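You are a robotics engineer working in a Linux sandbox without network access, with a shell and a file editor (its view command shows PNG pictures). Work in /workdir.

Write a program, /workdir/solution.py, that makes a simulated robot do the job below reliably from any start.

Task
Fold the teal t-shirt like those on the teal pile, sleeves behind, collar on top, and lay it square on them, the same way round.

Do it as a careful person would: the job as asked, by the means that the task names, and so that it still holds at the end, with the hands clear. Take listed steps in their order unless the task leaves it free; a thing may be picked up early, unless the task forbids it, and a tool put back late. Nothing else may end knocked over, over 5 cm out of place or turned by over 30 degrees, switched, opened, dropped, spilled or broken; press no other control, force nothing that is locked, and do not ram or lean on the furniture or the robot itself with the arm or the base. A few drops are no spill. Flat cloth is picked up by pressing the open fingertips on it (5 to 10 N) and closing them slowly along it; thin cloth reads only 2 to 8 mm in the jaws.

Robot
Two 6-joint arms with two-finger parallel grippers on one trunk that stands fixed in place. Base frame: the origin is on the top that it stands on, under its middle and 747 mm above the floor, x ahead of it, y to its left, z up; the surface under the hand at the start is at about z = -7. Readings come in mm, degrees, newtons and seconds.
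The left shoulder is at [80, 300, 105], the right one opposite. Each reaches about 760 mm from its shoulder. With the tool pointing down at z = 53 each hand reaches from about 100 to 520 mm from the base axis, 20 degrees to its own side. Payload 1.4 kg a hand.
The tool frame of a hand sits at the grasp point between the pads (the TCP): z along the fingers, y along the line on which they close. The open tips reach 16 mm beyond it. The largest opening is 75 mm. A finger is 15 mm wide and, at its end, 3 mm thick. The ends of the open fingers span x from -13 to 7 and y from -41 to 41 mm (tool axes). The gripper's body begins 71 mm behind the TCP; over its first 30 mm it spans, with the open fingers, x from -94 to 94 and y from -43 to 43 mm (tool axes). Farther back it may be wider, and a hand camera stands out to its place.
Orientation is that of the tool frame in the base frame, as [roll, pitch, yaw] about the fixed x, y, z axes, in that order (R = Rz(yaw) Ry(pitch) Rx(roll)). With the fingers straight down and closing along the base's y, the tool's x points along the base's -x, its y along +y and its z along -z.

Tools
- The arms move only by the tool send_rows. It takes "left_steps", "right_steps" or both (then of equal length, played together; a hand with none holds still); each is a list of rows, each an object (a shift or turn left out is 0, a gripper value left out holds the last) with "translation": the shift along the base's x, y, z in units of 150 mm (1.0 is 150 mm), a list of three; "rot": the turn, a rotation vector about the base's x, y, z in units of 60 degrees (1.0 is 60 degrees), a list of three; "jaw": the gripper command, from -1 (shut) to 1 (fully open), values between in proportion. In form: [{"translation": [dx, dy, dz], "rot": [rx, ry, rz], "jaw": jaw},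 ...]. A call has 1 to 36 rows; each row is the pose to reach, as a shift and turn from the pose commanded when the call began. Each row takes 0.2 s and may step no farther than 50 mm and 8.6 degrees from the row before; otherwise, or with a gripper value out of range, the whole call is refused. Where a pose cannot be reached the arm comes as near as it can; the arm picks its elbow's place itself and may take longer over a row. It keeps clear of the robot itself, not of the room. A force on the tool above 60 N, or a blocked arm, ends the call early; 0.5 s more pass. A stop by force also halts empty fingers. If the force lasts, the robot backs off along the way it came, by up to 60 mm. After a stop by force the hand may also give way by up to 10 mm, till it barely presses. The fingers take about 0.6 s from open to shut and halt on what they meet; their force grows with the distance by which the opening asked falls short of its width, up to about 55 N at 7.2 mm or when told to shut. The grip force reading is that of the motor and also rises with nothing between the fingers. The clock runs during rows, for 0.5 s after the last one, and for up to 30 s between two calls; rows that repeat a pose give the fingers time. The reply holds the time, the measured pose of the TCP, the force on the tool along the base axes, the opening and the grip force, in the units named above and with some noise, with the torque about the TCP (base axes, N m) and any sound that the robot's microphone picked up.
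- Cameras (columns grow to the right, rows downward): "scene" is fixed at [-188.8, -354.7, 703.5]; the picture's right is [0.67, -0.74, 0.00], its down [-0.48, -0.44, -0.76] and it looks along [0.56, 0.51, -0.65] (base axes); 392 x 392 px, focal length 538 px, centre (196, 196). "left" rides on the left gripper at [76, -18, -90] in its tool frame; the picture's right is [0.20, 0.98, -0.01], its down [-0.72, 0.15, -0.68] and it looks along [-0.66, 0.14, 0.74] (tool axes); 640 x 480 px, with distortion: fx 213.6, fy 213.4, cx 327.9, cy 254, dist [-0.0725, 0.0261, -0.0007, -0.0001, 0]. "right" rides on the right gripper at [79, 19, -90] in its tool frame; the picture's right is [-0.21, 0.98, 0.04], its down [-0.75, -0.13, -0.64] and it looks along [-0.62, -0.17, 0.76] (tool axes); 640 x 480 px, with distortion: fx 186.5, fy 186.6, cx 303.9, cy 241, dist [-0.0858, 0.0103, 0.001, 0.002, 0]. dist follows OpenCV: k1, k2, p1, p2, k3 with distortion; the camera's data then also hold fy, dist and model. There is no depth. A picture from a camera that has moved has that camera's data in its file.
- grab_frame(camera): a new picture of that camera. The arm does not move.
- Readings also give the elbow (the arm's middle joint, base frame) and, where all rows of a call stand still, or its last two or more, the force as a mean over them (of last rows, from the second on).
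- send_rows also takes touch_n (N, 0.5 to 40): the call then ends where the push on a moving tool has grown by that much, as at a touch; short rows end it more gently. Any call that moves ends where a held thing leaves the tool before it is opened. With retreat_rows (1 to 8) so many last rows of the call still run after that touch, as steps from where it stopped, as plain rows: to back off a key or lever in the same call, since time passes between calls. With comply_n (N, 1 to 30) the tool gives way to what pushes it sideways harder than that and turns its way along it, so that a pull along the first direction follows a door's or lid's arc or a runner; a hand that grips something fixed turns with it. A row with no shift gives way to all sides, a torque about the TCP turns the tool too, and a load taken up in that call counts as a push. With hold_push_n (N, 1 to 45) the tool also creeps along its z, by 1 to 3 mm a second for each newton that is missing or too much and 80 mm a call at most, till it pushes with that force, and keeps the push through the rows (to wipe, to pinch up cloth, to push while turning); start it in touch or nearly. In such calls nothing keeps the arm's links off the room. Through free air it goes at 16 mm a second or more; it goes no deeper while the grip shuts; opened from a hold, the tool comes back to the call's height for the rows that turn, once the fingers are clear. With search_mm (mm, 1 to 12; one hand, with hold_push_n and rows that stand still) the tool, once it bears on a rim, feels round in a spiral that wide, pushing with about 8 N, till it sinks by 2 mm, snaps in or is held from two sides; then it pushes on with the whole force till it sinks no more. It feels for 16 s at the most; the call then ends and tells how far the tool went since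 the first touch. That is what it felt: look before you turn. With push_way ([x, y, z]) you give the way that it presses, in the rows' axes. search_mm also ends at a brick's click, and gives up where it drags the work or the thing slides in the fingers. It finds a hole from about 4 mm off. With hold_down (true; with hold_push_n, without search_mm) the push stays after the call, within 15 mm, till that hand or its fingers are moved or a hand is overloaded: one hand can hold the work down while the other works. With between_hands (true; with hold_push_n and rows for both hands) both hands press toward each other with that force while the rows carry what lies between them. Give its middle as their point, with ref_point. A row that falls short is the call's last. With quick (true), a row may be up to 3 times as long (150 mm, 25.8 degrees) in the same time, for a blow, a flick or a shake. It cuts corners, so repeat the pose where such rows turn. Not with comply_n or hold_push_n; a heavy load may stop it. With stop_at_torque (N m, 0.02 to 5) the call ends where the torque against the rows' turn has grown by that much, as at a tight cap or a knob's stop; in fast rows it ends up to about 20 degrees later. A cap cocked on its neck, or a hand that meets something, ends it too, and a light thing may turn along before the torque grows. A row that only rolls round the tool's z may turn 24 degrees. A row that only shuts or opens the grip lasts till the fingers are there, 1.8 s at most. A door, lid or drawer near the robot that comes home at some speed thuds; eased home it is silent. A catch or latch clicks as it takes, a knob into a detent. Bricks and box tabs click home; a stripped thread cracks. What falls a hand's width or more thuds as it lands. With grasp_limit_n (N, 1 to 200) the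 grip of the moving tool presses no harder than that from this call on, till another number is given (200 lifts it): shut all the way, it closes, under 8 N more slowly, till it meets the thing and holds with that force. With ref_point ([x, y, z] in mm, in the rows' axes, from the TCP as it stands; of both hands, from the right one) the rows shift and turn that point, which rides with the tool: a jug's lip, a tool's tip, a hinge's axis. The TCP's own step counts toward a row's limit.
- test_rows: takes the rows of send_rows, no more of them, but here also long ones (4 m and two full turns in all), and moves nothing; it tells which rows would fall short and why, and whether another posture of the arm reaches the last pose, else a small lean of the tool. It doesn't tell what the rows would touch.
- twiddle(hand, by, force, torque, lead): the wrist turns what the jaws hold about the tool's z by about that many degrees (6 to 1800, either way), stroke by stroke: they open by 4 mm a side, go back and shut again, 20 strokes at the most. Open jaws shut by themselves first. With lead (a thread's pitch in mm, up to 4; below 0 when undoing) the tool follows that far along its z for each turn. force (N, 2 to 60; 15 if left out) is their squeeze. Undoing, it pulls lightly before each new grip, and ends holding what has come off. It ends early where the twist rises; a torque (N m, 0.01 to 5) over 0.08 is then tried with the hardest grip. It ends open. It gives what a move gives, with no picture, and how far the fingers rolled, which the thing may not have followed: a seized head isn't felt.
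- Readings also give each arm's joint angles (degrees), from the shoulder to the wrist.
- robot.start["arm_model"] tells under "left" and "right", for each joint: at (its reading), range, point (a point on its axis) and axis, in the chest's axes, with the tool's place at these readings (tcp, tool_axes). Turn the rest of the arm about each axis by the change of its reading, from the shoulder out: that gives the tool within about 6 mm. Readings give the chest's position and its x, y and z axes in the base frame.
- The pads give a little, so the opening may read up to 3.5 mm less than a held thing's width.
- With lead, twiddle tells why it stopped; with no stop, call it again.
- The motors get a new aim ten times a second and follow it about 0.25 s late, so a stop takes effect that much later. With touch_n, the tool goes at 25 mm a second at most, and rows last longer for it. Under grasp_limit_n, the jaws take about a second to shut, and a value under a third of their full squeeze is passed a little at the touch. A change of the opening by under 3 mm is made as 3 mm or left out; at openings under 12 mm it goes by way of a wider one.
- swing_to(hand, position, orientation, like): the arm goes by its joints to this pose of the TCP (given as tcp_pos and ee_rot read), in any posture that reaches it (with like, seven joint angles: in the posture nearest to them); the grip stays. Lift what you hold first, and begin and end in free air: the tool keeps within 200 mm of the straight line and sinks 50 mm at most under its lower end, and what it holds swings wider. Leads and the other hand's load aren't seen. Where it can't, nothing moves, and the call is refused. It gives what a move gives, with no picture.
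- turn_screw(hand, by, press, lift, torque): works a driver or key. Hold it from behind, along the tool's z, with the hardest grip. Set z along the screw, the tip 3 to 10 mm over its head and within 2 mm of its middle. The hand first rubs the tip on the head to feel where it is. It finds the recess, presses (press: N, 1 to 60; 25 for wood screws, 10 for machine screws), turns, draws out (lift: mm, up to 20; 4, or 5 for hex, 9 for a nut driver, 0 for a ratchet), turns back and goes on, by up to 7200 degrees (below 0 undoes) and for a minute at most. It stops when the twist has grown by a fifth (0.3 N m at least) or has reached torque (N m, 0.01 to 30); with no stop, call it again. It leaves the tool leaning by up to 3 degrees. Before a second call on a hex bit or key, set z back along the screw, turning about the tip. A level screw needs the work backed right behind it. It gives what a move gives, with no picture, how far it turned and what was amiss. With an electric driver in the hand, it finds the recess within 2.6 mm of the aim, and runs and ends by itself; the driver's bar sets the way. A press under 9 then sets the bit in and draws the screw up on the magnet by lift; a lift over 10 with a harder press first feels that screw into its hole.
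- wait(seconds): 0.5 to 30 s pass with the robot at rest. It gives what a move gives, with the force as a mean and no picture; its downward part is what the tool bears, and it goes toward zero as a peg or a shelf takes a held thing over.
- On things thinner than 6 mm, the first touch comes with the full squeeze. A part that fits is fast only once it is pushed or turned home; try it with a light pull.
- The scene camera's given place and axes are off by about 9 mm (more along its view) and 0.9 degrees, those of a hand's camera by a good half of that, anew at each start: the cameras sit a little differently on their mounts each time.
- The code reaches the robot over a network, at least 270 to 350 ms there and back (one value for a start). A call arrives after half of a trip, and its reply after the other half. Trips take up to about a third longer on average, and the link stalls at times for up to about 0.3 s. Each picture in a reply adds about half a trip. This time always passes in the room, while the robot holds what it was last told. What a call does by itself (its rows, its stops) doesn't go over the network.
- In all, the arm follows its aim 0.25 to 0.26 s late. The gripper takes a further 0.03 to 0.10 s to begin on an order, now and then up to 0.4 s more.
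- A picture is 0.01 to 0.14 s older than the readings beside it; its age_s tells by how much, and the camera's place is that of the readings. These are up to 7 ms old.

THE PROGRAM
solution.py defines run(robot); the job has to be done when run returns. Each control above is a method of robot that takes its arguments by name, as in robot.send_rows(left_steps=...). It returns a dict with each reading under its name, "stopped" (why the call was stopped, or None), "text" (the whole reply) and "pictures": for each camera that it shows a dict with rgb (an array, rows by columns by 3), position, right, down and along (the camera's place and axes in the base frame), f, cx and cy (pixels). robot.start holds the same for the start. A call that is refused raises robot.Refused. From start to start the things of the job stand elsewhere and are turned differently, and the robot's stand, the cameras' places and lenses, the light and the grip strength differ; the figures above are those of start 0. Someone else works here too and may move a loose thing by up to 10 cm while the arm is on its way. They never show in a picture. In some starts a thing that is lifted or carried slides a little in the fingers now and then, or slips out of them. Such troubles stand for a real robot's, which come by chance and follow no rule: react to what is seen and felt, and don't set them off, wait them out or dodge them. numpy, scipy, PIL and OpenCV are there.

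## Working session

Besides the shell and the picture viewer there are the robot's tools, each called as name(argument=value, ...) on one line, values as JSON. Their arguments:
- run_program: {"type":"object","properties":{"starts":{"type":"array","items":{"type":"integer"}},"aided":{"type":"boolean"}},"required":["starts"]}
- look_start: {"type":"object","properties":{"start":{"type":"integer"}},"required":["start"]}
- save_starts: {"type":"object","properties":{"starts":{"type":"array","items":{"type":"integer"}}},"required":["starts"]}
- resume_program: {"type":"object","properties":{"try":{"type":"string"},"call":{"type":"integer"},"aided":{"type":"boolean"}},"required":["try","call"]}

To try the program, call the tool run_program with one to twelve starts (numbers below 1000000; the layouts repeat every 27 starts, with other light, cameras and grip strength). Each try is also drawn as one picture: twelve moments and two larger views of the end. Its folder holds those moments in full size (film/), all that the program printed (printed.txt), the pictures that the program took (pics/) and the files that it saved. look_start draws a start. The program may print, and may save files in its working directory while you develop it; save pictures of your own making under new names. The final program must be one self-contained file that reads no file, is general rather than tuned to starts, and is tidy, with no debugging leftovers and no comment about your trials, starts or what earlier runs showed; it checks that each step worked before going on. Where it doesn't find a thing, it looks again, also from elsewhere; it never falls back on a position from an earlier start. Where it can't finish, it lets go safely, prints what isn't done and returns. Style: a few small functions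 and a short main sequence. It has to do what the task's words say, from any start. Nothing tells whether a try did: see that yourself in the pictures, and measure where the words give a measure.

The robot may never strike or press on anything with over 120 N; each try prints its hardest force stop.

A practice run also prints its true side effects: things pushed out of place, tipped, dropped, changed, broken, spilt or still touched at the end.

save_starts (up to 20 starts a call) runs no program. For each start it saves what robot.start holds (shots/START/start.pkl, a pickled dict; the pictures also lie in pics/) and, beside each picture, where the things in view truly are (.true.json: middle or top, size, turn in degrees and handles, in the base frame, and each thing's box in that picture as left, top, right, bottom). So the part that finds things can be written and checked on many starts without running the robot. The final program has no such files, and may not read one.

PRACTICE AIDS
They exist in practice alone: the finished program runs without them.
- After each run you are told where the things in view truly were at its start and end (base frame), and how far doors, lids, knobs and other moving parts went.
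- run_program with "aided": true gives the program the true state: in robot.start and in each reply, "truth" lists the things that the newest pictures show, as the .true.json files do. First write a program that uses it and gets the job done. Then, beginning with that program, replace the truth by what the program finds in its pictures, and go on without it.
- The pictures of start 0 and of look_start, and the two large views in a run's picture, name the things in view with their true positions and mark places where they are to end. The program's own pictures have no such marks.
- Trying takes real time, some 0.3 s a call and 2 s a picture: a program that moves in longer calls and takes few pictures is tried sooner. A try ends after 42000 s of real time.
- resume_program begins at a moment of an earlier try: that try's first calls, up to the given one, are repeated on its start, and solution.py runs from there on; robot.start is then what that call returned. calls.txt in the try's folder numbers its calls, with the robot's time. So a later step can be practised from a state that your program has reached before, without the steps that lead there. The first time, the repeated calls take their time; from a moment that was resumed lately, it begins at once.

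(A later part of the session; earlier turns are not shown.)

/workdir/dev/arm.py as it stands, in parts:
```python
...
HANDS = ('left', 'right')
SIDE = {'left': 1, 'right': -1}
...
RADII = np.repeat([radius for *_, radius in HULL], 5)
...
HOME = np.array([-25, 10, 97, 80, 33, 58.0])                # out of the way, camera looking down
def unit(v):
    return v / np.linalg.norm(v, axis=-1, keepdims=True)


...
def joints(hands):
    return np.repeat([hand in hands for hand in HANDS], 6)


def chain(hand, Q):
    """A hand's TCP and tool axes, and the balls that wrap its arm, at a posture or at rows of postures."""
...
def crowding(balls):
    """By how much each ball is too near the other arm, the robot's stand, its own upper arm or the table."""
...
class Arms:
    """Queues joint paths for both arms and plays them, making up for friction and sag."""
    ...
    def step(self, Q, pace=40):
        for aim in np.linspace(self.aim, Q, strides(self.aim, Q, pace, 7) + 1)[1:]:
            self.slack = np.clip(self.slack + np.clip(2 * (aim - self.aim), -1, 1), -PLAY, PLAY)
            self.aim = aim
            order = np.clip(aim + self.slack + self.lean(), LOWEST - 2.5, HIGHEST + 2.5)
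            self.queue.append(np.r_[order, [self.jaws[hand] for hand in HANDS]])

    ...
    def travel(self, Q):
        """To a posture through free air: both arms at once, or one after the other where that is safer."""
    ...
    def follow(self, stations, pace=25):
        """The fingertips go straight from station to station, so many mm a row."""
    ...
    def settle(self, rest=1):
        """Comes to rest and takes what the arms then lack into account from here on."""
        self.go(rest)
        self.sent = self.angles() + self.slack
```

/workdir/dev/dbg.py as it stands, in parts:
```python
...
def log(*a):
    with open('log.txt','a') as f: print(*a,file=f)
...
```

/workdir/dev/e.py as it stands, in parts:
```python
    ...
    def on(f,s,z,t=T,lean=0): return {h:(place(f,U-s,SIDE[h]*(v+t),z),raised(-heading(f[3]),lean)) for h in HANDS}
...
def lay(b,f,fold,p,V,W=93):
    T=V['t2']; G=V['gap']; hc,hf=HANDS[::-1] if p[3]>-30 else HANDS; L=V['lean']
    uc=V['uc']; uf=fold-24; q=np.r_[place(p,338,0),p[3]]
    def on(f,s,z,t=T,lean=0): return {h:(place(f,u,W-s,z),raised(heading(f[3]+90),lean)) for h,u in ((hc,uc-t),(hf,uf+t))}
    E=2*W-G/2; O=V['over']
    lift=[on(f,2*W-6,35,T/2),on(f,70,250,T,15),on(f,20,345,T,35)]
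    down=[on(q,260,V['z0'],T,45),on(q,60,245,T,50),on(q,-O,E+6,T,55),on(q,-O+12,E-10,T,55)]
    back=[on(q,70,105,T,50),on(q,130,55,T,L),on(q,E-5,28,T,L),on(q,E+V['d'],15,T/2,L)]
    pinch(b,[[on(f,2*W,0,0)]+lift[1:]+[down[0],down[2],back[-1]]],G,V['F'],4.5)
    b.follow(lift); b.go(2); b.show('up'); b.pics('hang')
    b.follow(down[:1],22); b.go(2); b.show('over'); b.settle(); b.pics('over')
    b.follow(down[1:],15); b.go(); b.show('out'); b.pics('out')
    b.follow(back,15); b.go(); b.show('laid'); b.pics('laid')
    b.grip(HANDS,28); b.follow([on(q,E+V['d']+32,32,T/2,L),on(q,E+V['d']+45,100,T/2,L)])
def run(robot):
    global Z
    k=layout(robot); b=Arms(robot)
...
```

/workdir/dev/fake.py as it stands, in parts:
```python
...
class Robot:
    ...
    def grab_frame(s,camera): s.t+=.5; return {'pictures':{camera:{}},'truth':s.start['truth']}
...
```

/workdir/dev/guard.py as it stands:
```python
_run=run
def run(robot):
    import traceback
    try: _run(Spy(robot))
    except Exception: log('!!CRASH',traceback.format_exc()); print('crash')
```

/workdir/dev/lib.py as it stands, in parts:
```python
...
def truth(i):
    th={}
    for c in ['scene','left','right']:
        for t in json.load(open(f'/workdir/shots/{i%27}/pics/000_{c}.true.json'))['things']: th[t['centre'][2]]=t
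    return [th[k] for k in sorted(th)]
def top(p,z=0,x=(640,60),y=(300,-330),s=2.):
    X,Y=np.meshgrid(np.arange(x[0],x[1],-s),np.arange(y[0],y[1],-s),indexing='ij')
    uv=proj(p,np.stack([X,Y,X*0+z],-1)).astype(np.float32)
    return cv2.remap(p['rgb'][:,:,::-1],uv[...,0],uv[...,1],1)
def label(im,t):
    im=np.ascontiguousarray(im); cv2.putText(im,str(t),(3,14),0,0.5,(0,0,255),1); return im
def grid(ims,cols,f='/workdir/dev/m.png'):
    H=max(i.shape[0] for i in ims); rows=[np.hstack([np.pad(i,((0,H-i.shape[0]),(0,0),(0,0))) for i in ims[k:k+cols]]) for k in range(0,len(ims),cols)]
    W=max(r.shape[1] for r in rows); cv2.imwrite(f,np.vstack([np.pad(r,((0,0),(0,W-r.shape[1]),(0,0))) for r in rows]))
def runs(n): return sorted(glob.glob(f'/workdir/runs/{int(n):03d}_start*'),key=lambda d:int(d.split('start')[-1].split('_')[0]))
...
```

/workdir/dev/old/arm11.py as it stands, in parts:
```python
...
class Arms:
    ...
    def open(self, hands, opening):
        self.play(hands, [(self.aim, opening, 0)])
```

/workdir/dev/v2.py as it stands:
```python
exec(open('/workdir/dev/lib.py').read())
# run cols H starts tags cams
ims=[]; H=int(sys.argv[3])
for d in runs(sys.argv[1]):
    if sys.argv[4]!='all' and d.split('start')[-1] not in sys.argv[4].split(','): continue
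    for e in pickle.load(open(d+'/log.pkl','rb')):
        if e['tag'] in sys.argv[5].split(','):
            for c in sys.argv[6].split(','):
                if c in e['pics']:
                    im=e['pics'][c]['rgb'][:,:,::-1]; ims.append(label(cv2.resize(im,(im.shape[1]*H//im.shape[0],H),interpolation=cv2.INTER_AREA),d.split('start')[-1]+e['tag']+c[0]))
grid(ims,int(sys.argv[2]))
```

```bash
cd /workdir/dev && python3 - <<'E'
s=open('e.py').read()
s=s.replace("on(q,E+V['d']+45,100,T/2,L)])\n","on(q,E+V['d']+45,100,T/2,L)])\n    b.follow([{'right':on(q,E+220,130,T,L)['right']}],35)\n")
open('e.py','w').write(s)
E
./mk.sh arm.py dbg.py key.py e.py guard.py; (python3 fake.py 11 12 25 0; cat /tmp/fk/log.txt | grep -A12 CRASH)
```

```text
11 sim 103 cpu 4 [(51, 23, 'floor'), (83, 43, 'arms')] slide 0 0 [25] [-38 -76] (0, 1) (0, 0) 0 [595] [ 50 -91] (1, 44) (4, 18)
12 sim 131 cpu 5 [(67, 22, 'floor'), (98, 21, 'arms')] slide 50 0 [21] [-46 -67] (0, 0) (0, 0) slide 0 0 [396] [ 53 -94] (1, 36) (1, 19) shove 0
25 sim 131 cpu 5 [(67, 24, 'floor'), (98, 39, 'arms')] slide 60 0 [25] [-51 -56] (0, 0) (0, 0) slide 0 0 [380] [ 51 -94] (1, 35) (2, 19) shove 0
0 sim 130 cpu 5 [(65, 21, 'floor')] slide 60 0 [20] [-45 -64] (0, 0) (0, 0) slide 0 0 [392] [ 54 -94] (1, 36) (1, 19) shove 0
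```

run_program(starts=[0,1,2,4,7,8,10,11,15,17,12,25], aided=true)

```text
start 0: the program ran to its end; ended at 138 s after 60 calls; force stops 0; side effects: none; picture: runs/016_start0/film.png
truly, at the start (base frame, mm): teal t-shirt middle [320.0, -64.0, -5.0], its own corners (two of the hem, then the upper outer ends) [[555.0, -226.0, -6.0], [548.0, 107.0, -5.0], [201.0, 186.0, -5.0], [210.0, -318.0, -5.0]], the middle of its top edge [117.0, -68.0, -6.0], 100% lying open; folded teal t-shirt middle [379.0, 332.0, 22.0]; folded teal t-shirt middle [385.0, 326.0, 2.0]
truly, at the end (base frame, mm): teal t-shirt middle [389.0, 346.0, 40.0], its own corners (two of the hem, then the upper outer ends) [[300.0, 330.0, 29.0], [305.0, 381.0, 34.0], [336.0, 347.0, 27.0], [378.0, 396.0, 41.0]], the middle of its top edge [275.0, 321.0, 34.0], 30% lying open; folded teal t-shirt middle [376.0, 326.0, 21.0]; folded teal t-shirt middle [382.0, 321.0, 2.0]

start 1: the program ran to its end; ended at 138 s after 60 calls; force stops 0; side effects: none; picture: runs/016_start1/film.png
truly, at the start (base frame, mm): teal t-shirt middle [304.0, -23.0, 1.0], its own corners (two of the hem, then the upper outer ends) [[544.0, -177.0, 1.0], [527.0, 156.0, 1.0], [177.0, 223.0, 1.0], [203.0, -280.0, 1.0]], the middle of its top edge [102.0, -33.0, 1.0], 100% lying open; folded teal t-shirt middle [391.0, 409.0, 29.0]; folded teal t-shirt middle [396.0, 403.0, 9.0]
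truly, at the end (base frame, mm): teal t-shirt middle [399.0, 443.0, 46.0], its own corners (two of the hem, then the upper outer ends) [[307.0, 425.0, 41.0], [317.0, 501.0, 39.0], [311.0, 462.0, 42.0], [390.0, 499.0, 47.0]], the middle of its top edge [282.0, 426.0, 41.0], 29% lying open; folded teal t-shirt middle [386.0, 418.0, 26.0]; folded teal t-shirt middle [392.0, 412.0, 8.0]

start 2: the program ran to its end; ended at 143 s after 61 calls; force stops 0; side effects: none; picture: runs/016_start2/film.png
truly, at the start (base frame, mm): teal t-shirt middle [339.0, -9.0, -6.0], its own corners (two of the hem, then the upper outer ends) [[562.0, -186.0, -6.0], [579.0, 146.0, -6.0], [237.0, 249.0, -5.0], [212.0, -255.0, -5.0]], the middle of its top edge [137.0, 1.0, -6.0], 100% lying open; folded teal t-shirt middle [423.0, 336.0, 22.0]; folded teal t-shirt middle [429.0, 329.0, 2.0]
truly, at the end (base frame, mm): teal t-shirt middle [445.0, 365.0, 35.0], its own corners (two of the hem, then the upper outer ends) [[350.0, 353.0, 30.0], [361.0, 394.0, 33.0], [406.0, 353.0, 27.0], [422.0, 417.0, 39.0]], the middle of its top edge [331.0, 340.0, 38.0], 28% lying open; folded teal t-shirt middle [425.0, 340.0, 19.0]; folded teal t-shirt middle [432.0, 335.0, 1.0]

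start 4: the program ran to its end; ended at 135 s after 60 calls; force stops 0; side effects: none; picture: runs/016_start4/film.png
truly, at the start (base frame, mm): teal t-shirt middle [314.0, -7.0, -2.0], its own corners (two of the hem, then the upper outer ends) [[561.0, -150.0, -3.0], [528.0, 181.0, -2.0], [176.0, 232.0, -2.0], [225.0, -270.0, -2.0]], the middle of its top edge [112.0, -27.0, -3.0], 100% lying open; folded teal t-shirt middle [319.0, 423.0, 25.0]; folded teal t-shirt middle [325.0, 417.0, 5.0]
truly, at the end (base frame, mm): teal t-shirt middle [338.0, 426.0, 45.0], its own corners (two of the hem, then the upper outer ends) [[247.0, 412.0, 31.0], [256.0, 445.0, 36.0], [323.0, 393.0, 31.0], [307.0, 477.0, 47.0]], the middle of its top edge [219.0, 414.0, 37.0], 29% lying open; folded teal t-shirt middle [320.0, 413.0, 23.0]; folded teal t-shirt middle [326.0, 409.0, 5.0]

start 7: the program ran to its end; ended at 137 s after 61 calls; force stops 0; side effects: none; picture: runs/016_start7/film.png
truly, at the start (base frame, mm): teal t-shirt middle [301.0, -50.0, 2.0], its own corners (two of the hem, then the upper outer ends) [[524.0, -228.0, 1.0], [541.0, 105.0, 2.0], [199.0, 208.0, 2.0], [174.0, -296.0, 2.0]], the middle of its top edge [99.0, -39.0, 1.0], 100% lying open; folded teal t-shirt middle [398.0, 363.0, 29.0]; folded teal t-shirt middle [405.0, 359.0, 9.0]
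truly, at the end (base frame, mm): teal t-shirt middle [401.0, 366.0, 50.0], its own corners (two of the hem, then the upper outer ends) [[365.0, 277.0, 40.0], [334.0, 361.0, 36.0], [410.0, 344.0, 32.0], [351.0, 366.0, 47.0]], the middle of its top edge [299.0, 326.0, 43.0], 27% lying open; folded teal t-shirt middle [394.0, 356.0, 27.0]; folded teal t-shirt middle [402.0, 355.0, 8.0]

start 8: the program ran to its end; ended at 145 s after 65 calls; force stops 0; side effects: none; picture: runs/016_start8/film.png
truly, at the start (base frame, mm): teal t-shirt middle [317.0, 21.0, -4.0], its own corners (two of the hem, then the upper outer ends) [[573.0, -106.0, -5.0], [518.0, 223.0, -4.0], [163.0, 251.0, -3.0], [245.0, -247.0, -3.0]], the middle of its top edge [117.0, -12.0, -5.0], 100% lying open; folded teal t-shirt middle [429.0, 405.0, 24.0]; folded teal t-shirt middle [435.0, 399.0, 4.0]
truly, at the end (base frame, mm): teal t-shirt middle [462.0, 397.0, 40.0], its own corners (two of the hem, then the upper outer ends) [[391.0, 333.0, 33.0], [412.0, 371.0, 28.0], [481.0, 351.0, 26.0], [414.0, 420.0, 41.0]], the middle of its top edge [346.0, 395.0, 37.0], 28% lying open; folded teal t-shirt middle [430.0, 391.0, 21.0]; folded teal t-shirt middle [437.0, 391.0, 2.0]

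start 10: the program ran to its end; ended at 146 s after 60 calls; force stops 0; side effects: none; picture: runs/016_start10/film.png
truly, at the start (base frame, mm): teal t-shirt middle [323.0, -27.0, -1.0], its own corners (two of the hem, then the upper outer ends) [[576.0, -159.0, -1.0], [529.0, 171.0, -1.0], [174.0, 207.0, 0.0], [247.0, -292.0, -1.0]], the middle of its top edge [123.0, -56.0, -1.0], 100% lying open; folded teal t-shirt middle [394.0, 439.0, 27.0]; folded teal t-shirt middle [398.0, 432.0, 7.0]
truly, at the end (base frame, mm): teal t-shirt middle [414.0, 469.0, 41.0], its own corners (two of the hem, then the upper outer ends) [[304.0, 470.0, 36.0], [342.0, 524.0, 37.0], [390.0, 462.0, 33.0], [390.0, 529.0, 44.0]], the middle of its top edge [297.0, 478.0, 48.0], 29% lying open; folded teal t-shirt middle [393.0, 448.0, 24.0]; folded teal t-shirt middle [399.0, 441.0, 6.0]

start 11: the program ran to its end; ended at 113 s after 46 calls; force stops 0; side effects: none; picture: runs/016_start11/film.png
truly, at the start (base frame, mm): teal t-shirt middle [323.0, -125.0, 1.0], its own corners (two of the hem, then the upper outer ends) [[561.0, -282.0, 0.0], [548.0, 51.0, 1.0], [200.0, 123.0, 1.0], [218.0, -381.0, 1.0]], the middle of its top edge [121.0, -132.0, 0.0], 100% lying open; folded teal t-shirt middle [418.0, 244.0, 28.0]; folded teal t-shirt middle [425.0, 239.0, 8.0]
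truly, at the end (base frame, mm): teal t-shirt middle [438.0, 262.0, 47.0], its own corners (two of the hem, then the upper outer ends) [[351.0, 193.0, 44.0], [380.0, 254.0, 40.0], [428.0, 229.0, 39.0], [402.0, 290.0, 48.0]], the middle of its top edge [320.0, 237.0, 41.0], 31% lying open; folded teal t-shirt middle [418.0, 243.0, 27.0]; folded teal t-shirt middle [425.0, 238.0, 8.0]

start 15: the program ran to its end; ended at 139 s after 61 calls; force stops 0; side effects: none; picture: runs/016_start15/film.png
truly, at the start (base frame, mm): teal t-shirt middle [299.0, -16.0, -5.0], its own corners (two of the hem, then the upper outer ends) [[546.0, -158.0, -5.0], [512.0, 173.0, -5.0], [159.0, 223.0, -4.0], [211.0, -279.0, -4.0]], the middle of its top edge [97.0, -37.0, -5.0], 100% lying open; folded teal t-shirt middle [392.0, 394.0, 23.0]; folded teal t-shirt middle [400.0, 391.0, 3.0]
truly, at the end (base frame, mm): teal t-shirt middle [412.0, 400.0, 43.0], its own corners (two of the hem, then the upper outer ends) [[319.0, 350.0, 30.0], [359.0, 376.0, 27.0], [424.0, 376.0, 24.0], [372.0, 431.0, 47.0]], the middle of its top edge [300.0, 358.0, 34.0], 29% lying open; folded teal t-shirt middle [391.0, 382.0, 21.0]; folded teal t-shirt middle [399.0, 380.0, 2.0]

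start 17: the program ran to its end; ended at 136 s after 60 calls; force stops 0; side effects: none; picture: runs/016_start17/film.png
truly, at the start (base frame, mm): teal t-shirt middle [301.0, -37.0, 0.0], its own corners (two of the hem, then the upper outer ends) [[526.0, -213.0, -1.0], [540.0, 120.0, 0.0], [197.0, 219.0, 0.0], [177.0, -285.0, 0.0]], the middle of its top edge [99.0, -29.0, -1.0], 100% lying open; folded teal t-shirt middle [463.0, 273.0, 27.0]; folded teal t-shirt middle [469.0, 267.0, 7.0]
truly, at the end (base frame, mm): teal t-shirt middle [481.0, 275.0, 46.0], its own corners (two of the hem, then the upper outer ends) [[382.0, 237.0, 38.0], [390.0, 291.0, 35.0], [429.0, 248.0, 29.0], [444.0, 324.0, 45.0]], the middle of its top edge [372.0, 252.0, 39.0], 28% lying open; folded teal t-shirt middle [463.0, 275.0, 25.0]; folded teal t-shirt middle [471.0, 272.0, 6.0]

start 12: the program ran to its end; ended at 134 s after 61 calls; force stops 0; side effects: none; picture: runs/016_start12/film.png
truly, at the start (base frame, mm): teal t-shirt middle [345.0, -71.0, -2.0], its own corners (two of the hem, then the upper outer ends) [[583.0, -222.0, -4.0], [567.0, 111.0, -3.0], [193.0, 133.0, -4.0], [239.0, -321.0, -3.0]], the middle of its top edge [149.0, -70.0, -4.0], 99% lying open; folded teal t-shirt middle [397.0, 334.0, 25.0]; folded teal t-shirt middle [404.0, 330.0, 5.0]
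truly, at the end (base frame, mm): teal t-shirt middle [423.0, 344.0, 42.0], its own corners (two of the hem, then the upper outer ends) [[336.0, 265.0, 36.0], [360.0, 336.0, 31.0], [422.0, 311.0, 28.0], [375.0, 362.0, 43.0]], the middle of its top edge [304.0, 318.0, 36.0], 29% lying open; folded teal t-shirt middle [395.0, 326.0, 23.0]; folded teal t-shirt middle [403.0, 323.0, 4.0]

start 25: the program ran to its end; ended at 141 s after 64 calls; force stops 0; side effects: none; picture: runs/016_start25/film.png
truly, at the start (base frame, mm): teal t-shirt middle [303.0, 36.0, -3.0], its own corners (two of the hem, then the upper outer ends) [[555.0, -98.0, -4.0], [453.0, 133.0, 5.0], [160.0, 274.0, -4.0], [222.0, -226.0, -4.0]], the middle of its top edge [103.0, 13.0, -4.0], 100% lying open; folded teal t-shirt middle [366.0, 373.0, 24.0]; folded teal t-shirt middle [374.0, 369.0, 4.0]
truly, at the end (base frame, mm): teal t-shirt middle [390.0, 380.0, 43.0], its own corners (two of the hem, then the upper outer ends) [[288.0, 327.0, 35.0], [329.0, 365.0, 31.0], [409.0, 354.0, 26.0], [326.0, 407.0, 43.0]], the middle of its top edge [281.0, 345.0, 39.0], 29% lying open; folded teal t-shirt middle [367.0, 369.0, 22.0]; folded teal t-shirt middle [375.0, 368.0, 3.0]
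```

```bash
cd /workdir && cd dev && cat > v1.py <<'E'
exec(open('/workdir/dev/lib.py').read())
ims=[]
for d in runs(sys.argv[1]):
    for e in pickle.load(open(d+'/log.pkl','rb')):
        if e['tag'] in sys.argv[3:]:
            if e['tag'] in ('end','end2','back'):
                c=[t for t in e['truth'] if 'folded' in t['name']][0]['centre']; im=top(e['pics']['left'],z=45,x=(c[0]+190,c[0]-170),y=(c[1]+160,c[1]-160),s=1.3)
            else: im=top(e['pics']['right'],x=(480,100),y=(300,-280),s=2)
            ims.append(label(im,d.split('start')[-1]+e['tag']))
grid(ims,int(sys.argv[2]))
E
python3 v1.py 16 4 half; cp m.png m2.png; python3 v1.py 16 4 end2
```

```text
(no output)
```

View /workdir/dev/m2.png

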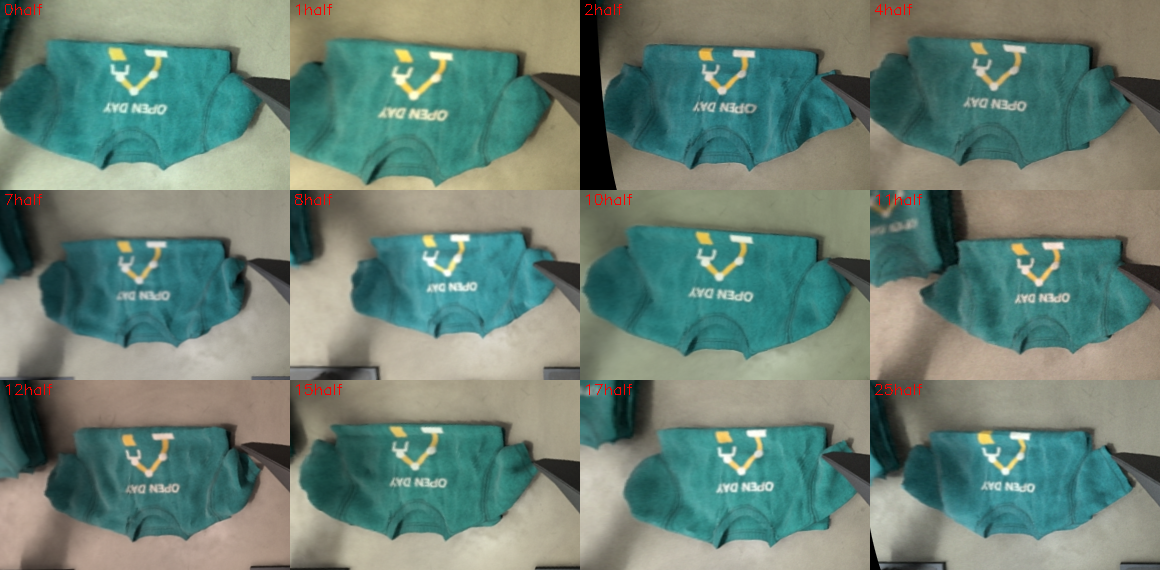

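View /workdir/dev/m.png

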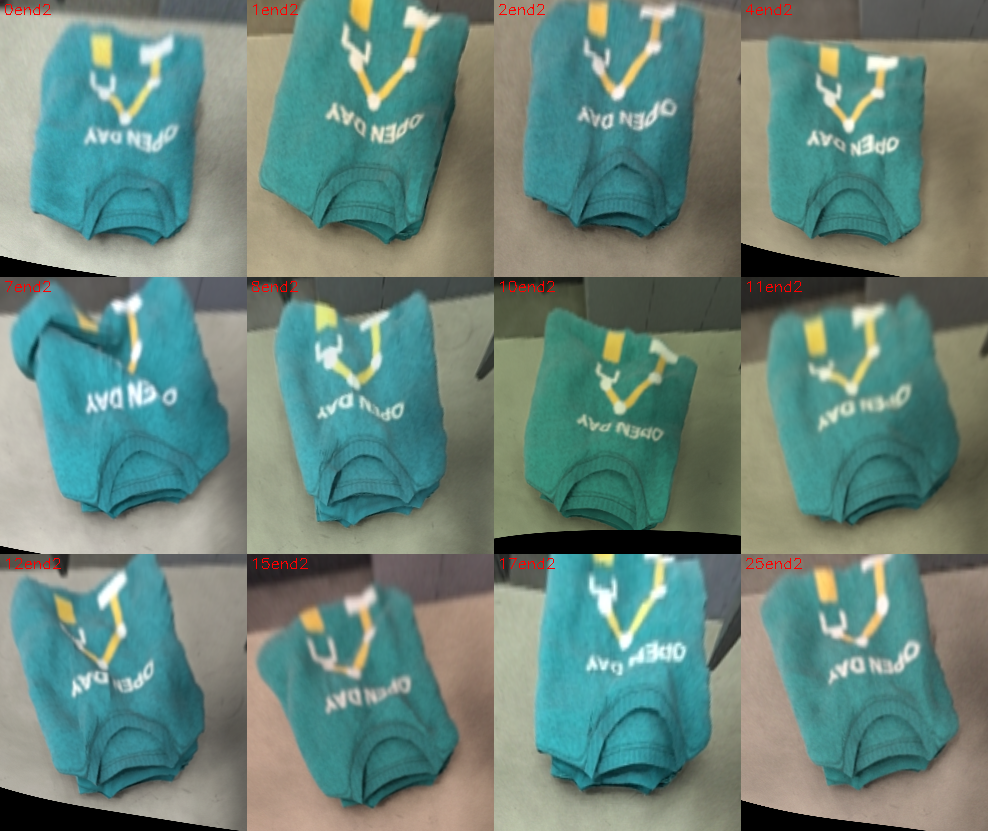

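```bash
cd /workdir; for i in 0 1 2 4 7 8 10 11 12 15 17 25; do echo "== $i $(grep -h '^is' runs/016_start$i/log.txt | cut -c1-150)"; grep -h -E "^(shut|up|laid)" runs/016_start$i/log.txt | sed -E 's/real [0-9]+ sim [0-9.]+//; s/\| ([lr]) \[[^]]*\]/\1/g' | tr -s ' ' | awk '{printf "%s; ", $0} END {print ""}' | sed -E 's/err \[[^]]*\] Fz [-0-9.]+ //g'; grep -h "truth end2" runs/016_start$i/log.txt | cut -c1-75; done; tail -3 runs/016_start0/log.txt | cut -c1-80; cd dev; python3 v2.py 16 4 240 0,4,12,15 end,end2,back,shoved left
```

```text
== 0 is [606.5 -10.   -5.    0. ] hem [-389.5 -152. ] [-378.5  144. ] fold -196.0
shut l gap 4.5 18N r gap 4.2 16N; up l gap 4.5 18N r gap 4.2 15N; shut r gap 5.1 55N l gap 4.8 55N; up l gap 4.2 55N r gap 5.1 55N; laid l gap 4.2 55N r gap 4.8 55N; 
    truth end2 c [386.0, 290.0, 40.0] size None top 62.0 own [[297.0, 278.0
== 1 is [607.5  -8.    1.    0. ] hem [-398.5 -128. ] [-366.5  146. ] fold -195.25
shut l gap 3.8 21N r gap 4.3 17N; up l gap 3.8 21N r gap 4.3 16N; shut r gap 6.2 30N l gap 6.5 30N; up l gap 4.9 53N r gap 5.4 53N; laid l gap 4.9 53N r gap 5.4 53N; 
    truth end2 c [393.0, 299.0, 48.0] size None top 77.0 own [[299.0, 291.0
== 2 is [607.5 -17.   -6.    0. ] hem [-368.5 -136. ] [-396.5  135. ] fold -195.25
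shut l gap 3.2 9N r gap 4.1 14N; up l gap 3.2 8N r gap 4.1 14N; shut r gap 6.4 17N l gap 4.6 58N; up l gap 4.1 58N r gap 6.1 16N; laid l gap 3.8 57N r gap 4.6 58N; 
    truth end2 c [422.0, 271.0, 38.0] size None top 60.0 own [[324.0, 257.0
== 4 is [612.5  19.   -2.    0. ] hem [-409.5 -173. ] [-385.5  135. ] fold -202.75
shut l gap 4.0 16N r gap 3.1 58N; up l gap 3.8 15N r gap 3.1 58N; shut r gap 6.1 35N l gap 6.3 29N; up l gap 4.6 58N r gap 5.1 58N; laid l gap 4.6 58N r gap 4.6 58N; 
    truth end2 c [345.0, 302.0, 45.0] size None top 70.0 own [[254.0, 289.0
== 7 is [612.5  19.    2.    0. ] hem [-384.5 -133. ] [-390.5  148. ] fold -197.75
shut l gap 4.2 7N r gap 4.4 11N; up l gap 3.0 57N r gap 4.2 10N; shut r gap 8.4 28N l gap 6.4 17N; up l gap 6.0 15N r gap 8.1 27N; laid l gap 4.7 57N r gap 7.9 26N; 
    truth end2 c [397.0, 304.0, 50.0] size None top 92.0 own [[355.0, 213.0
== 8 is [618.5  -8.   -4.    0. ] hem [-379.5 -130. ] [-405.5  169. ] fold -200.25
shut l gap 2.7 56N r gap 3.5 19N; up l gap 2.7 55N r gap 3.5 18N; shut r gap 7.0 31N l gap 3.9 56N; shut l gap 5.1 56N; up l gap 4.7 56N r gap 6.6 28N; laid l gap 4.7 56N r gap 6.6 27N; 
    truth end2 c [425.0, 260.0, 40.0] size None top 69.0 own [[356.0, 194.0
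== 10 is [610.5  -6.   -1.    0. ] hem [-392.5 -156. ] [-363.5  122. ] fold -193.0
shut l gap 3.6 16N r gap 4.8 11N; up l gap 3.6 16N r gap 4.8 10N; shut r gap 7.0 23N l gap 7.2 25N; up l gap 6.2 20N r gap 6.8 21N; laid l gap 6.2 20N r gap 6.8 21N; 
    truth end2 c [394.0, 273.0, 45.0] size None top 66.0 own [[286.0, 274.0
== 11 is [613.5 -42.    1.    0. ] hem [-394.5 -132. ] [-360.5  136. ] fold -192.75
shut l gap 4.0 14N r gap 3.6 14N; up l gap 3.6 14N r gap 3.6 13N; shut r gap 6.4 29N l gap 5.2 52N; up l gap 4.8 52N r gap 6.4 29N; laid l gap 4.4 52N r gap 6.4 28N; 
    truth end2 c [438.0, 262.0, 47.0] size None top 72.0 own [[351.0, 193.0
== 12 is [606.5  -1.   -2.    0. ] hem [-399.5 -155. ] [-377.5  152. ] fold -198.25
shut l gap 3.1 50N r gap 3.2 50N; up l gap 2.9 50N r gap 3.2 50N; shut r gap 5.2 50N l gap 5.0 50N; up l gap 4.7 50N r gap 5.0 50N; laid l gap 4.5 50N r gap 4.7 50N; 
    truth end2 c [415.0, 300.0, 43.0] size None top 70.0 own [[330.0, 217.0
== 15 is [612.5  37.   -5.    0. ] hem [-404.5 -161. ] [-398.5  138. ] fold -204.75
shut l gap 4.3 16N r gap 3.8 17N; up l gap 4.3 15N r gap 3.8 17N; shut r gap 6.4 22N l gap 4.6 17N; up l gap 4.3 16N r gap 5.2 54N; laid l gap 4.3 15N r gap 4.9 54N; 
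    truth end2 c [403.0, 332.0, 43.0] size None top 73.0 own [[312.0, 278.0
== 17 is [609.5 -42.    0.    0. ] hem [-416.5 -160. ] [-397.5  162. ] fold -207.5
shut l gap 2.9 50N r gap 3.6 13N; up l gap 2.9 50N r gap 3.6 12N; shut r gap 6.1 28N l gap 4.6 50N; up l gap 4.2 50N r gap 5.3 50N; laid l gap 4.2 50N r gap 5.1 50N; 
    truth end2 c [470.0, 248.0, 46.0] size None top 82.0 own [[369.0, 212.0
== 25 is [603.5  38.   -3.    0. ] hem [-392.5 -166. ] [-375.5  132. ] fold -196.0
shut l gap 1.2 51N r gap 4.0 15N; shut l gap 3.1 14N; up l gap 3.1 13N r gap 3.7 14N; shut r gap 6.5 26N l gap 4.7 51N; up l gap 4.0 51N r gap 5.9 23N; laid l gap 3.7 51N r gap 5.0 51N; 
    truth end2 c [385.0, 322.0, 43.0] size None top 67.0 own [[283.0, 268.0
away real 2000 sim 136.0
    truth back c [389.0, 346.0, 40.0] size None top 62.0 own [[300.0, 330.0, 29.
PILE [376.  326.   33.   -1.7] wanted [379.  332.   33.   -4.6]
```

View /workdir/dev/m.png

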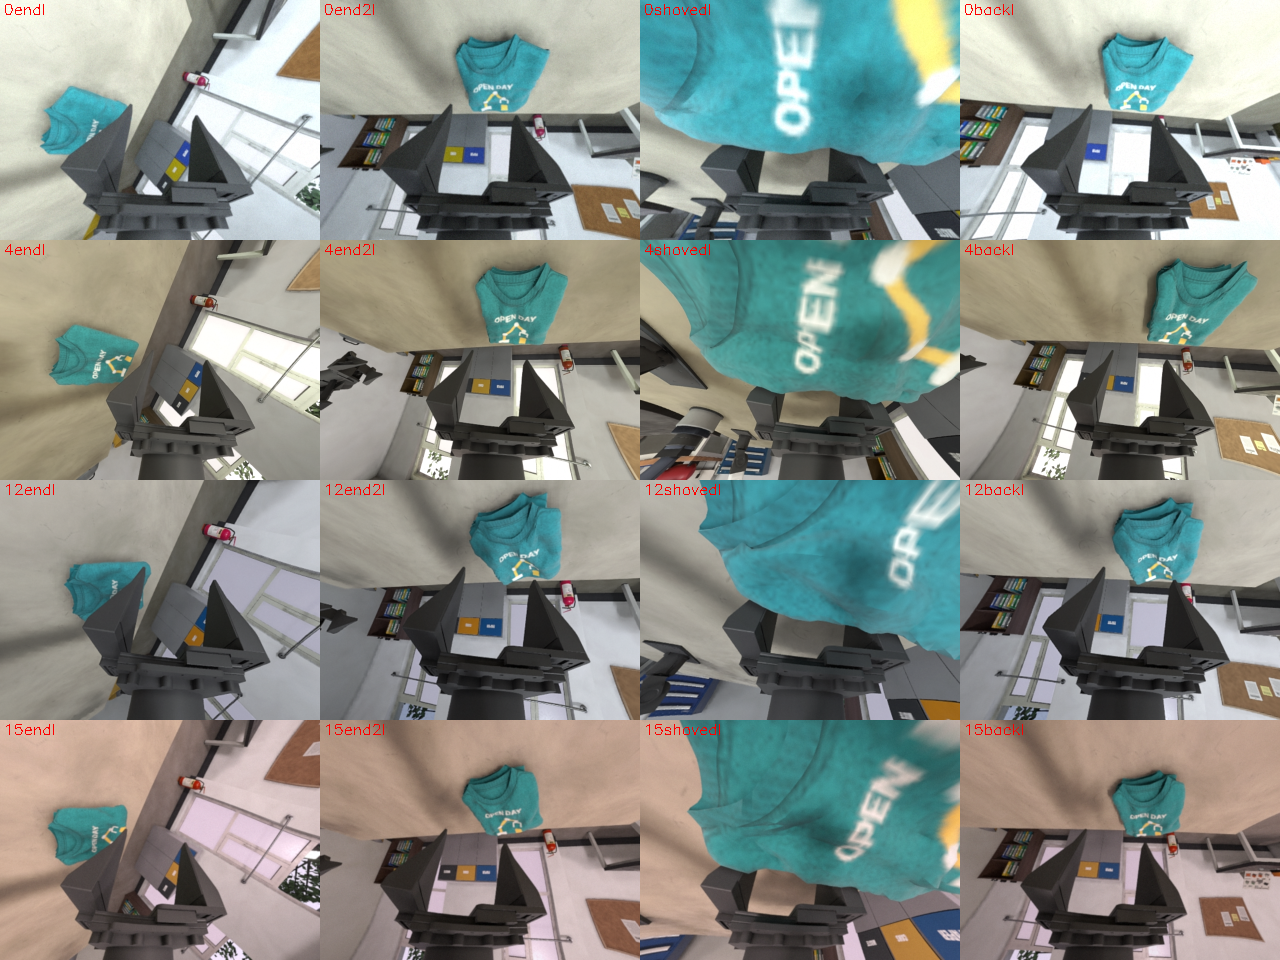

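View /workdir/runs/016_start4/film.png

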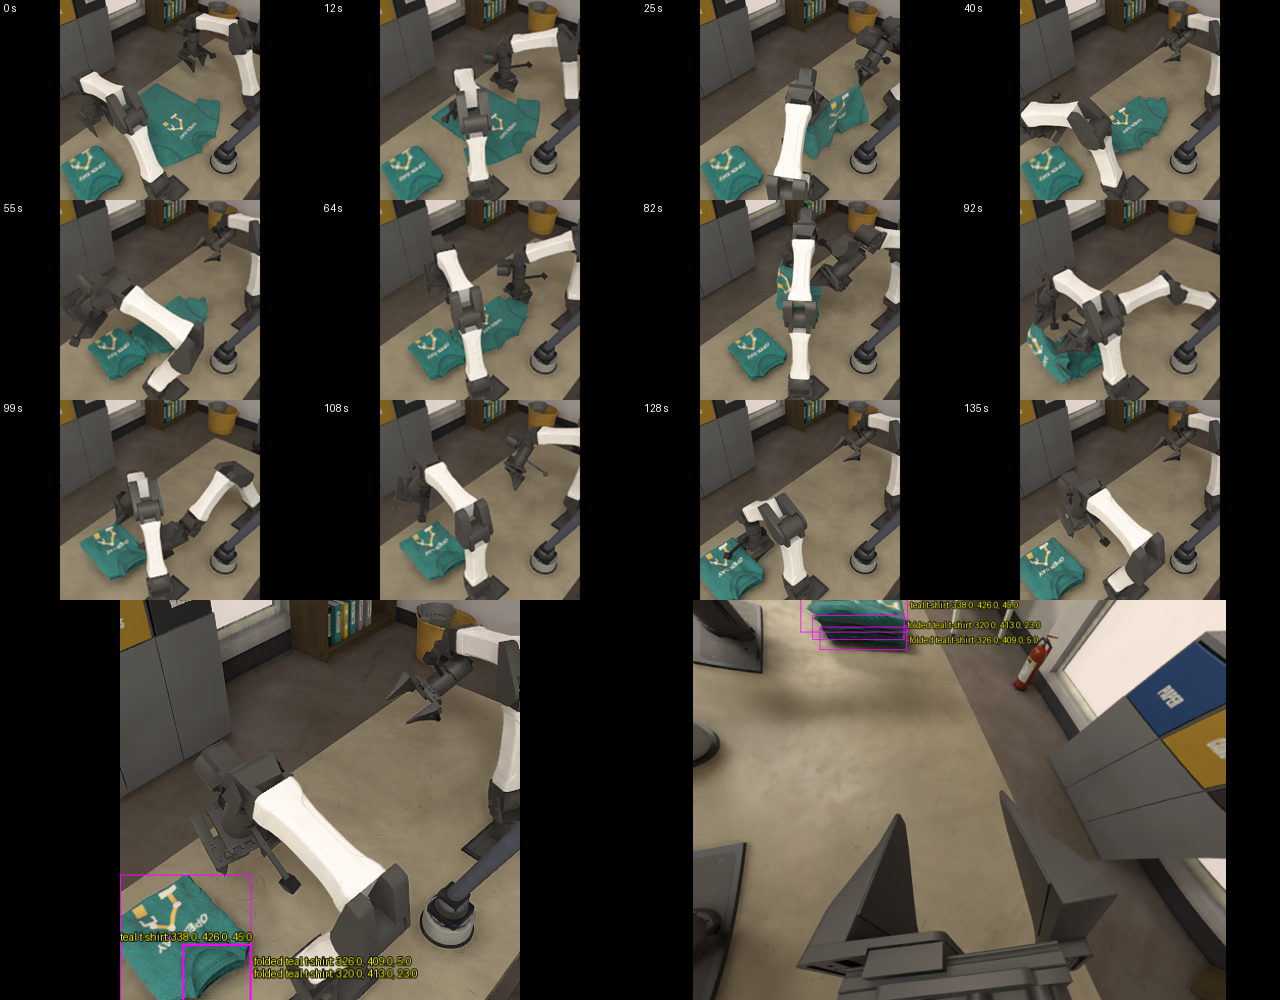

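```bash
cd /workdir/dev && cat > t17.py <<'E'
exec(open('lib.py').read())
# has anything been moved by someone else?
for n in (10,11,12,15,16):
    out=[]
    for d in runs(n):
        i=int(d.split('start')[-1]); T=truth(i)
        try: L=pickle.load(open(d+'/log.pkl','rb'))
        except Exception: continue
        dp=dn=-1
        for e in L:
            if e['tag'] in ('slid','hang','over','end'): break
            for t in e['truth']:
                if 'folded' in t['name']: dp=max(dp,min(np.linalg.norm(np.subtract(t['centre'],u['centre'])) for u in T[1:]))
                elif e['tag']=='shut' and dn<0: dn=np.linalg.norm(np.subtract(t['centre'],T[0]['centre']))
        out.append(f'{i}:{dn:.0f}/{dp:.0f}')
    print(n,*out)
E
python3 t17.py
cat > t18.py <<'E'
exec(open('lib.py').read()); exec(open('arm.py').read())
rng=np.random.default_rng(1)
CAM=np.array([78,0,-90.]); LOOK=unit(np.array([-.64,0,.75]))
pool={}
for h in HANDS:
    q=rng.uniform([-70,-40,40,-30,30,-110],[75,80,150,80,150,110],(200000,6)); Q=np.tile(np.r_[HOME,HOME],(len(q),1)); Q[:,joints([h])]=q
    tcp,A,balls=chain(h,Q); c=tcp+A@CAM; d=A@unit(np.array([-.45,0,.89])); g=c-d*(c[:,2]/np.minimum(d[:,2],-1e-3))[:,None]
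    ok=(tcp[:,2]>85)&(c[:,2]>150)&(c[:,2]<480)&(A[:,2,2]<-.15)&(d[:,2]<-.65)&(np.linalg.norm(g[:,:2]-[330,60*SIDE[h]+20],axis=1)<200)&((balls[:,5:,2]-RADII[5:]).min(1)>45)
    Q=Q[ok]; Q=Q[crowding({k:chain(k,Q)[2] for k in HANDS})[:,35:].max(1)<1]; pool[h]=Q[:,joints([h])]; print(h,len(Q),pool[h].min(0),pool[h].max(0))
    P=pool[h]; S=[HOME]
    for _ in range(36): S.append(P[np.min([np.linalg.norm((P-s)/P.std(0),axis=1) for s in S],0).argmax()] if len(S)%2 else P[rng.integers(len(P))])
    pool[h]=S[1:]
def safe(a,b):
    W=np.linspace(a,b,20); B={k:chain(k,W)[2] for k in HANDS}
    return crowding(B).max()<3 and min((x[:,5:,2]-RADII[5:]).min() for x in B.values())>35
seq=[np.r_[HOME,HOME]]
while True:
    C=sorted((abs(np.r_[a,b]-seq[-1]).max(),i,j) for i,a in enumerate(pool['left']) for j,b in enumerate(pool['right']))
    for _,i,j in C:
        Q=np.r_[pool['left'][i],pool['right'][j]].round()
        if safe(seq[-1],Q): seq.append(Q); pool['left'].pop(i); pool['right'].pop(j); break
    else: break
print(len(seq))
open('c.py','w').write('SEQ='+str(np.array(seq).astype(int).tolist())+'''
def run(robot):
    b=Arms(robot)
    for Q in SEQ:
        b.travel(np.array(Q,float)) if Q is SEQ[0] else b.step(np.array(Q,float))
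        b.settle(2); e={'tag':'cal','pics':{}}
        for c in HANDS:
            r=robot.grab_frame(camera=c); e['pics'][c]=r['pictures'][c]
        e['r']={k:v for k,v in b.reading.items() if k!='pictures'}; e['r2']={k:v for k,v in r.items() if k!='pictures'}; LOG.append(e)
        pickle.dump(LOG,open('log.pkl','wb'))
''')
E
python3 t18.py; ./mk.sh arm.py dbg.py key.py c.py guard.py; python3 fake.py 0 5 16
```

```text
10
11 0:-1/0 1:163/0 2:165/0 3:171/0 4:-1/0 6:199/0 7:179/0 8:203/0 10:212/0 14:107/0 17:221/0 23:232/1
12 3:-1/130 5:-1/-1 6:-1/101 9:-1/86 14:-1/97 19:-1/59 23:-1/53 26:-1/79
15 0:9/0 1:13/0 2:10/0 4:9/0 7:6/0 8:12/0 10:5/0 11:10/0 15:10/0 17:7/0 22:10/0 26:9/0
16 0:5/0 1:3/0 2:5/0 4:4/0 7:3/0 8:8/0 10:3/0 11:4/0 12:2/0 15:6/0 17:4/0 25:3/0
left 2107 [ -55.8  -40.0   43.5   -4.2   30.1 -109.9] [  75.0   53.3  149.7   80.0  149.7  109.9]
right 2031 [ -65.3  -39.9   40.1   -3.7   30.0 -110.0] [  74.9   59.8  149.9   80.0  148.8  110.0]
35
0 sim 154 cpu 1 []
5 sim 154 cpu 1 []
16 sim 154 cpu 1 []
```

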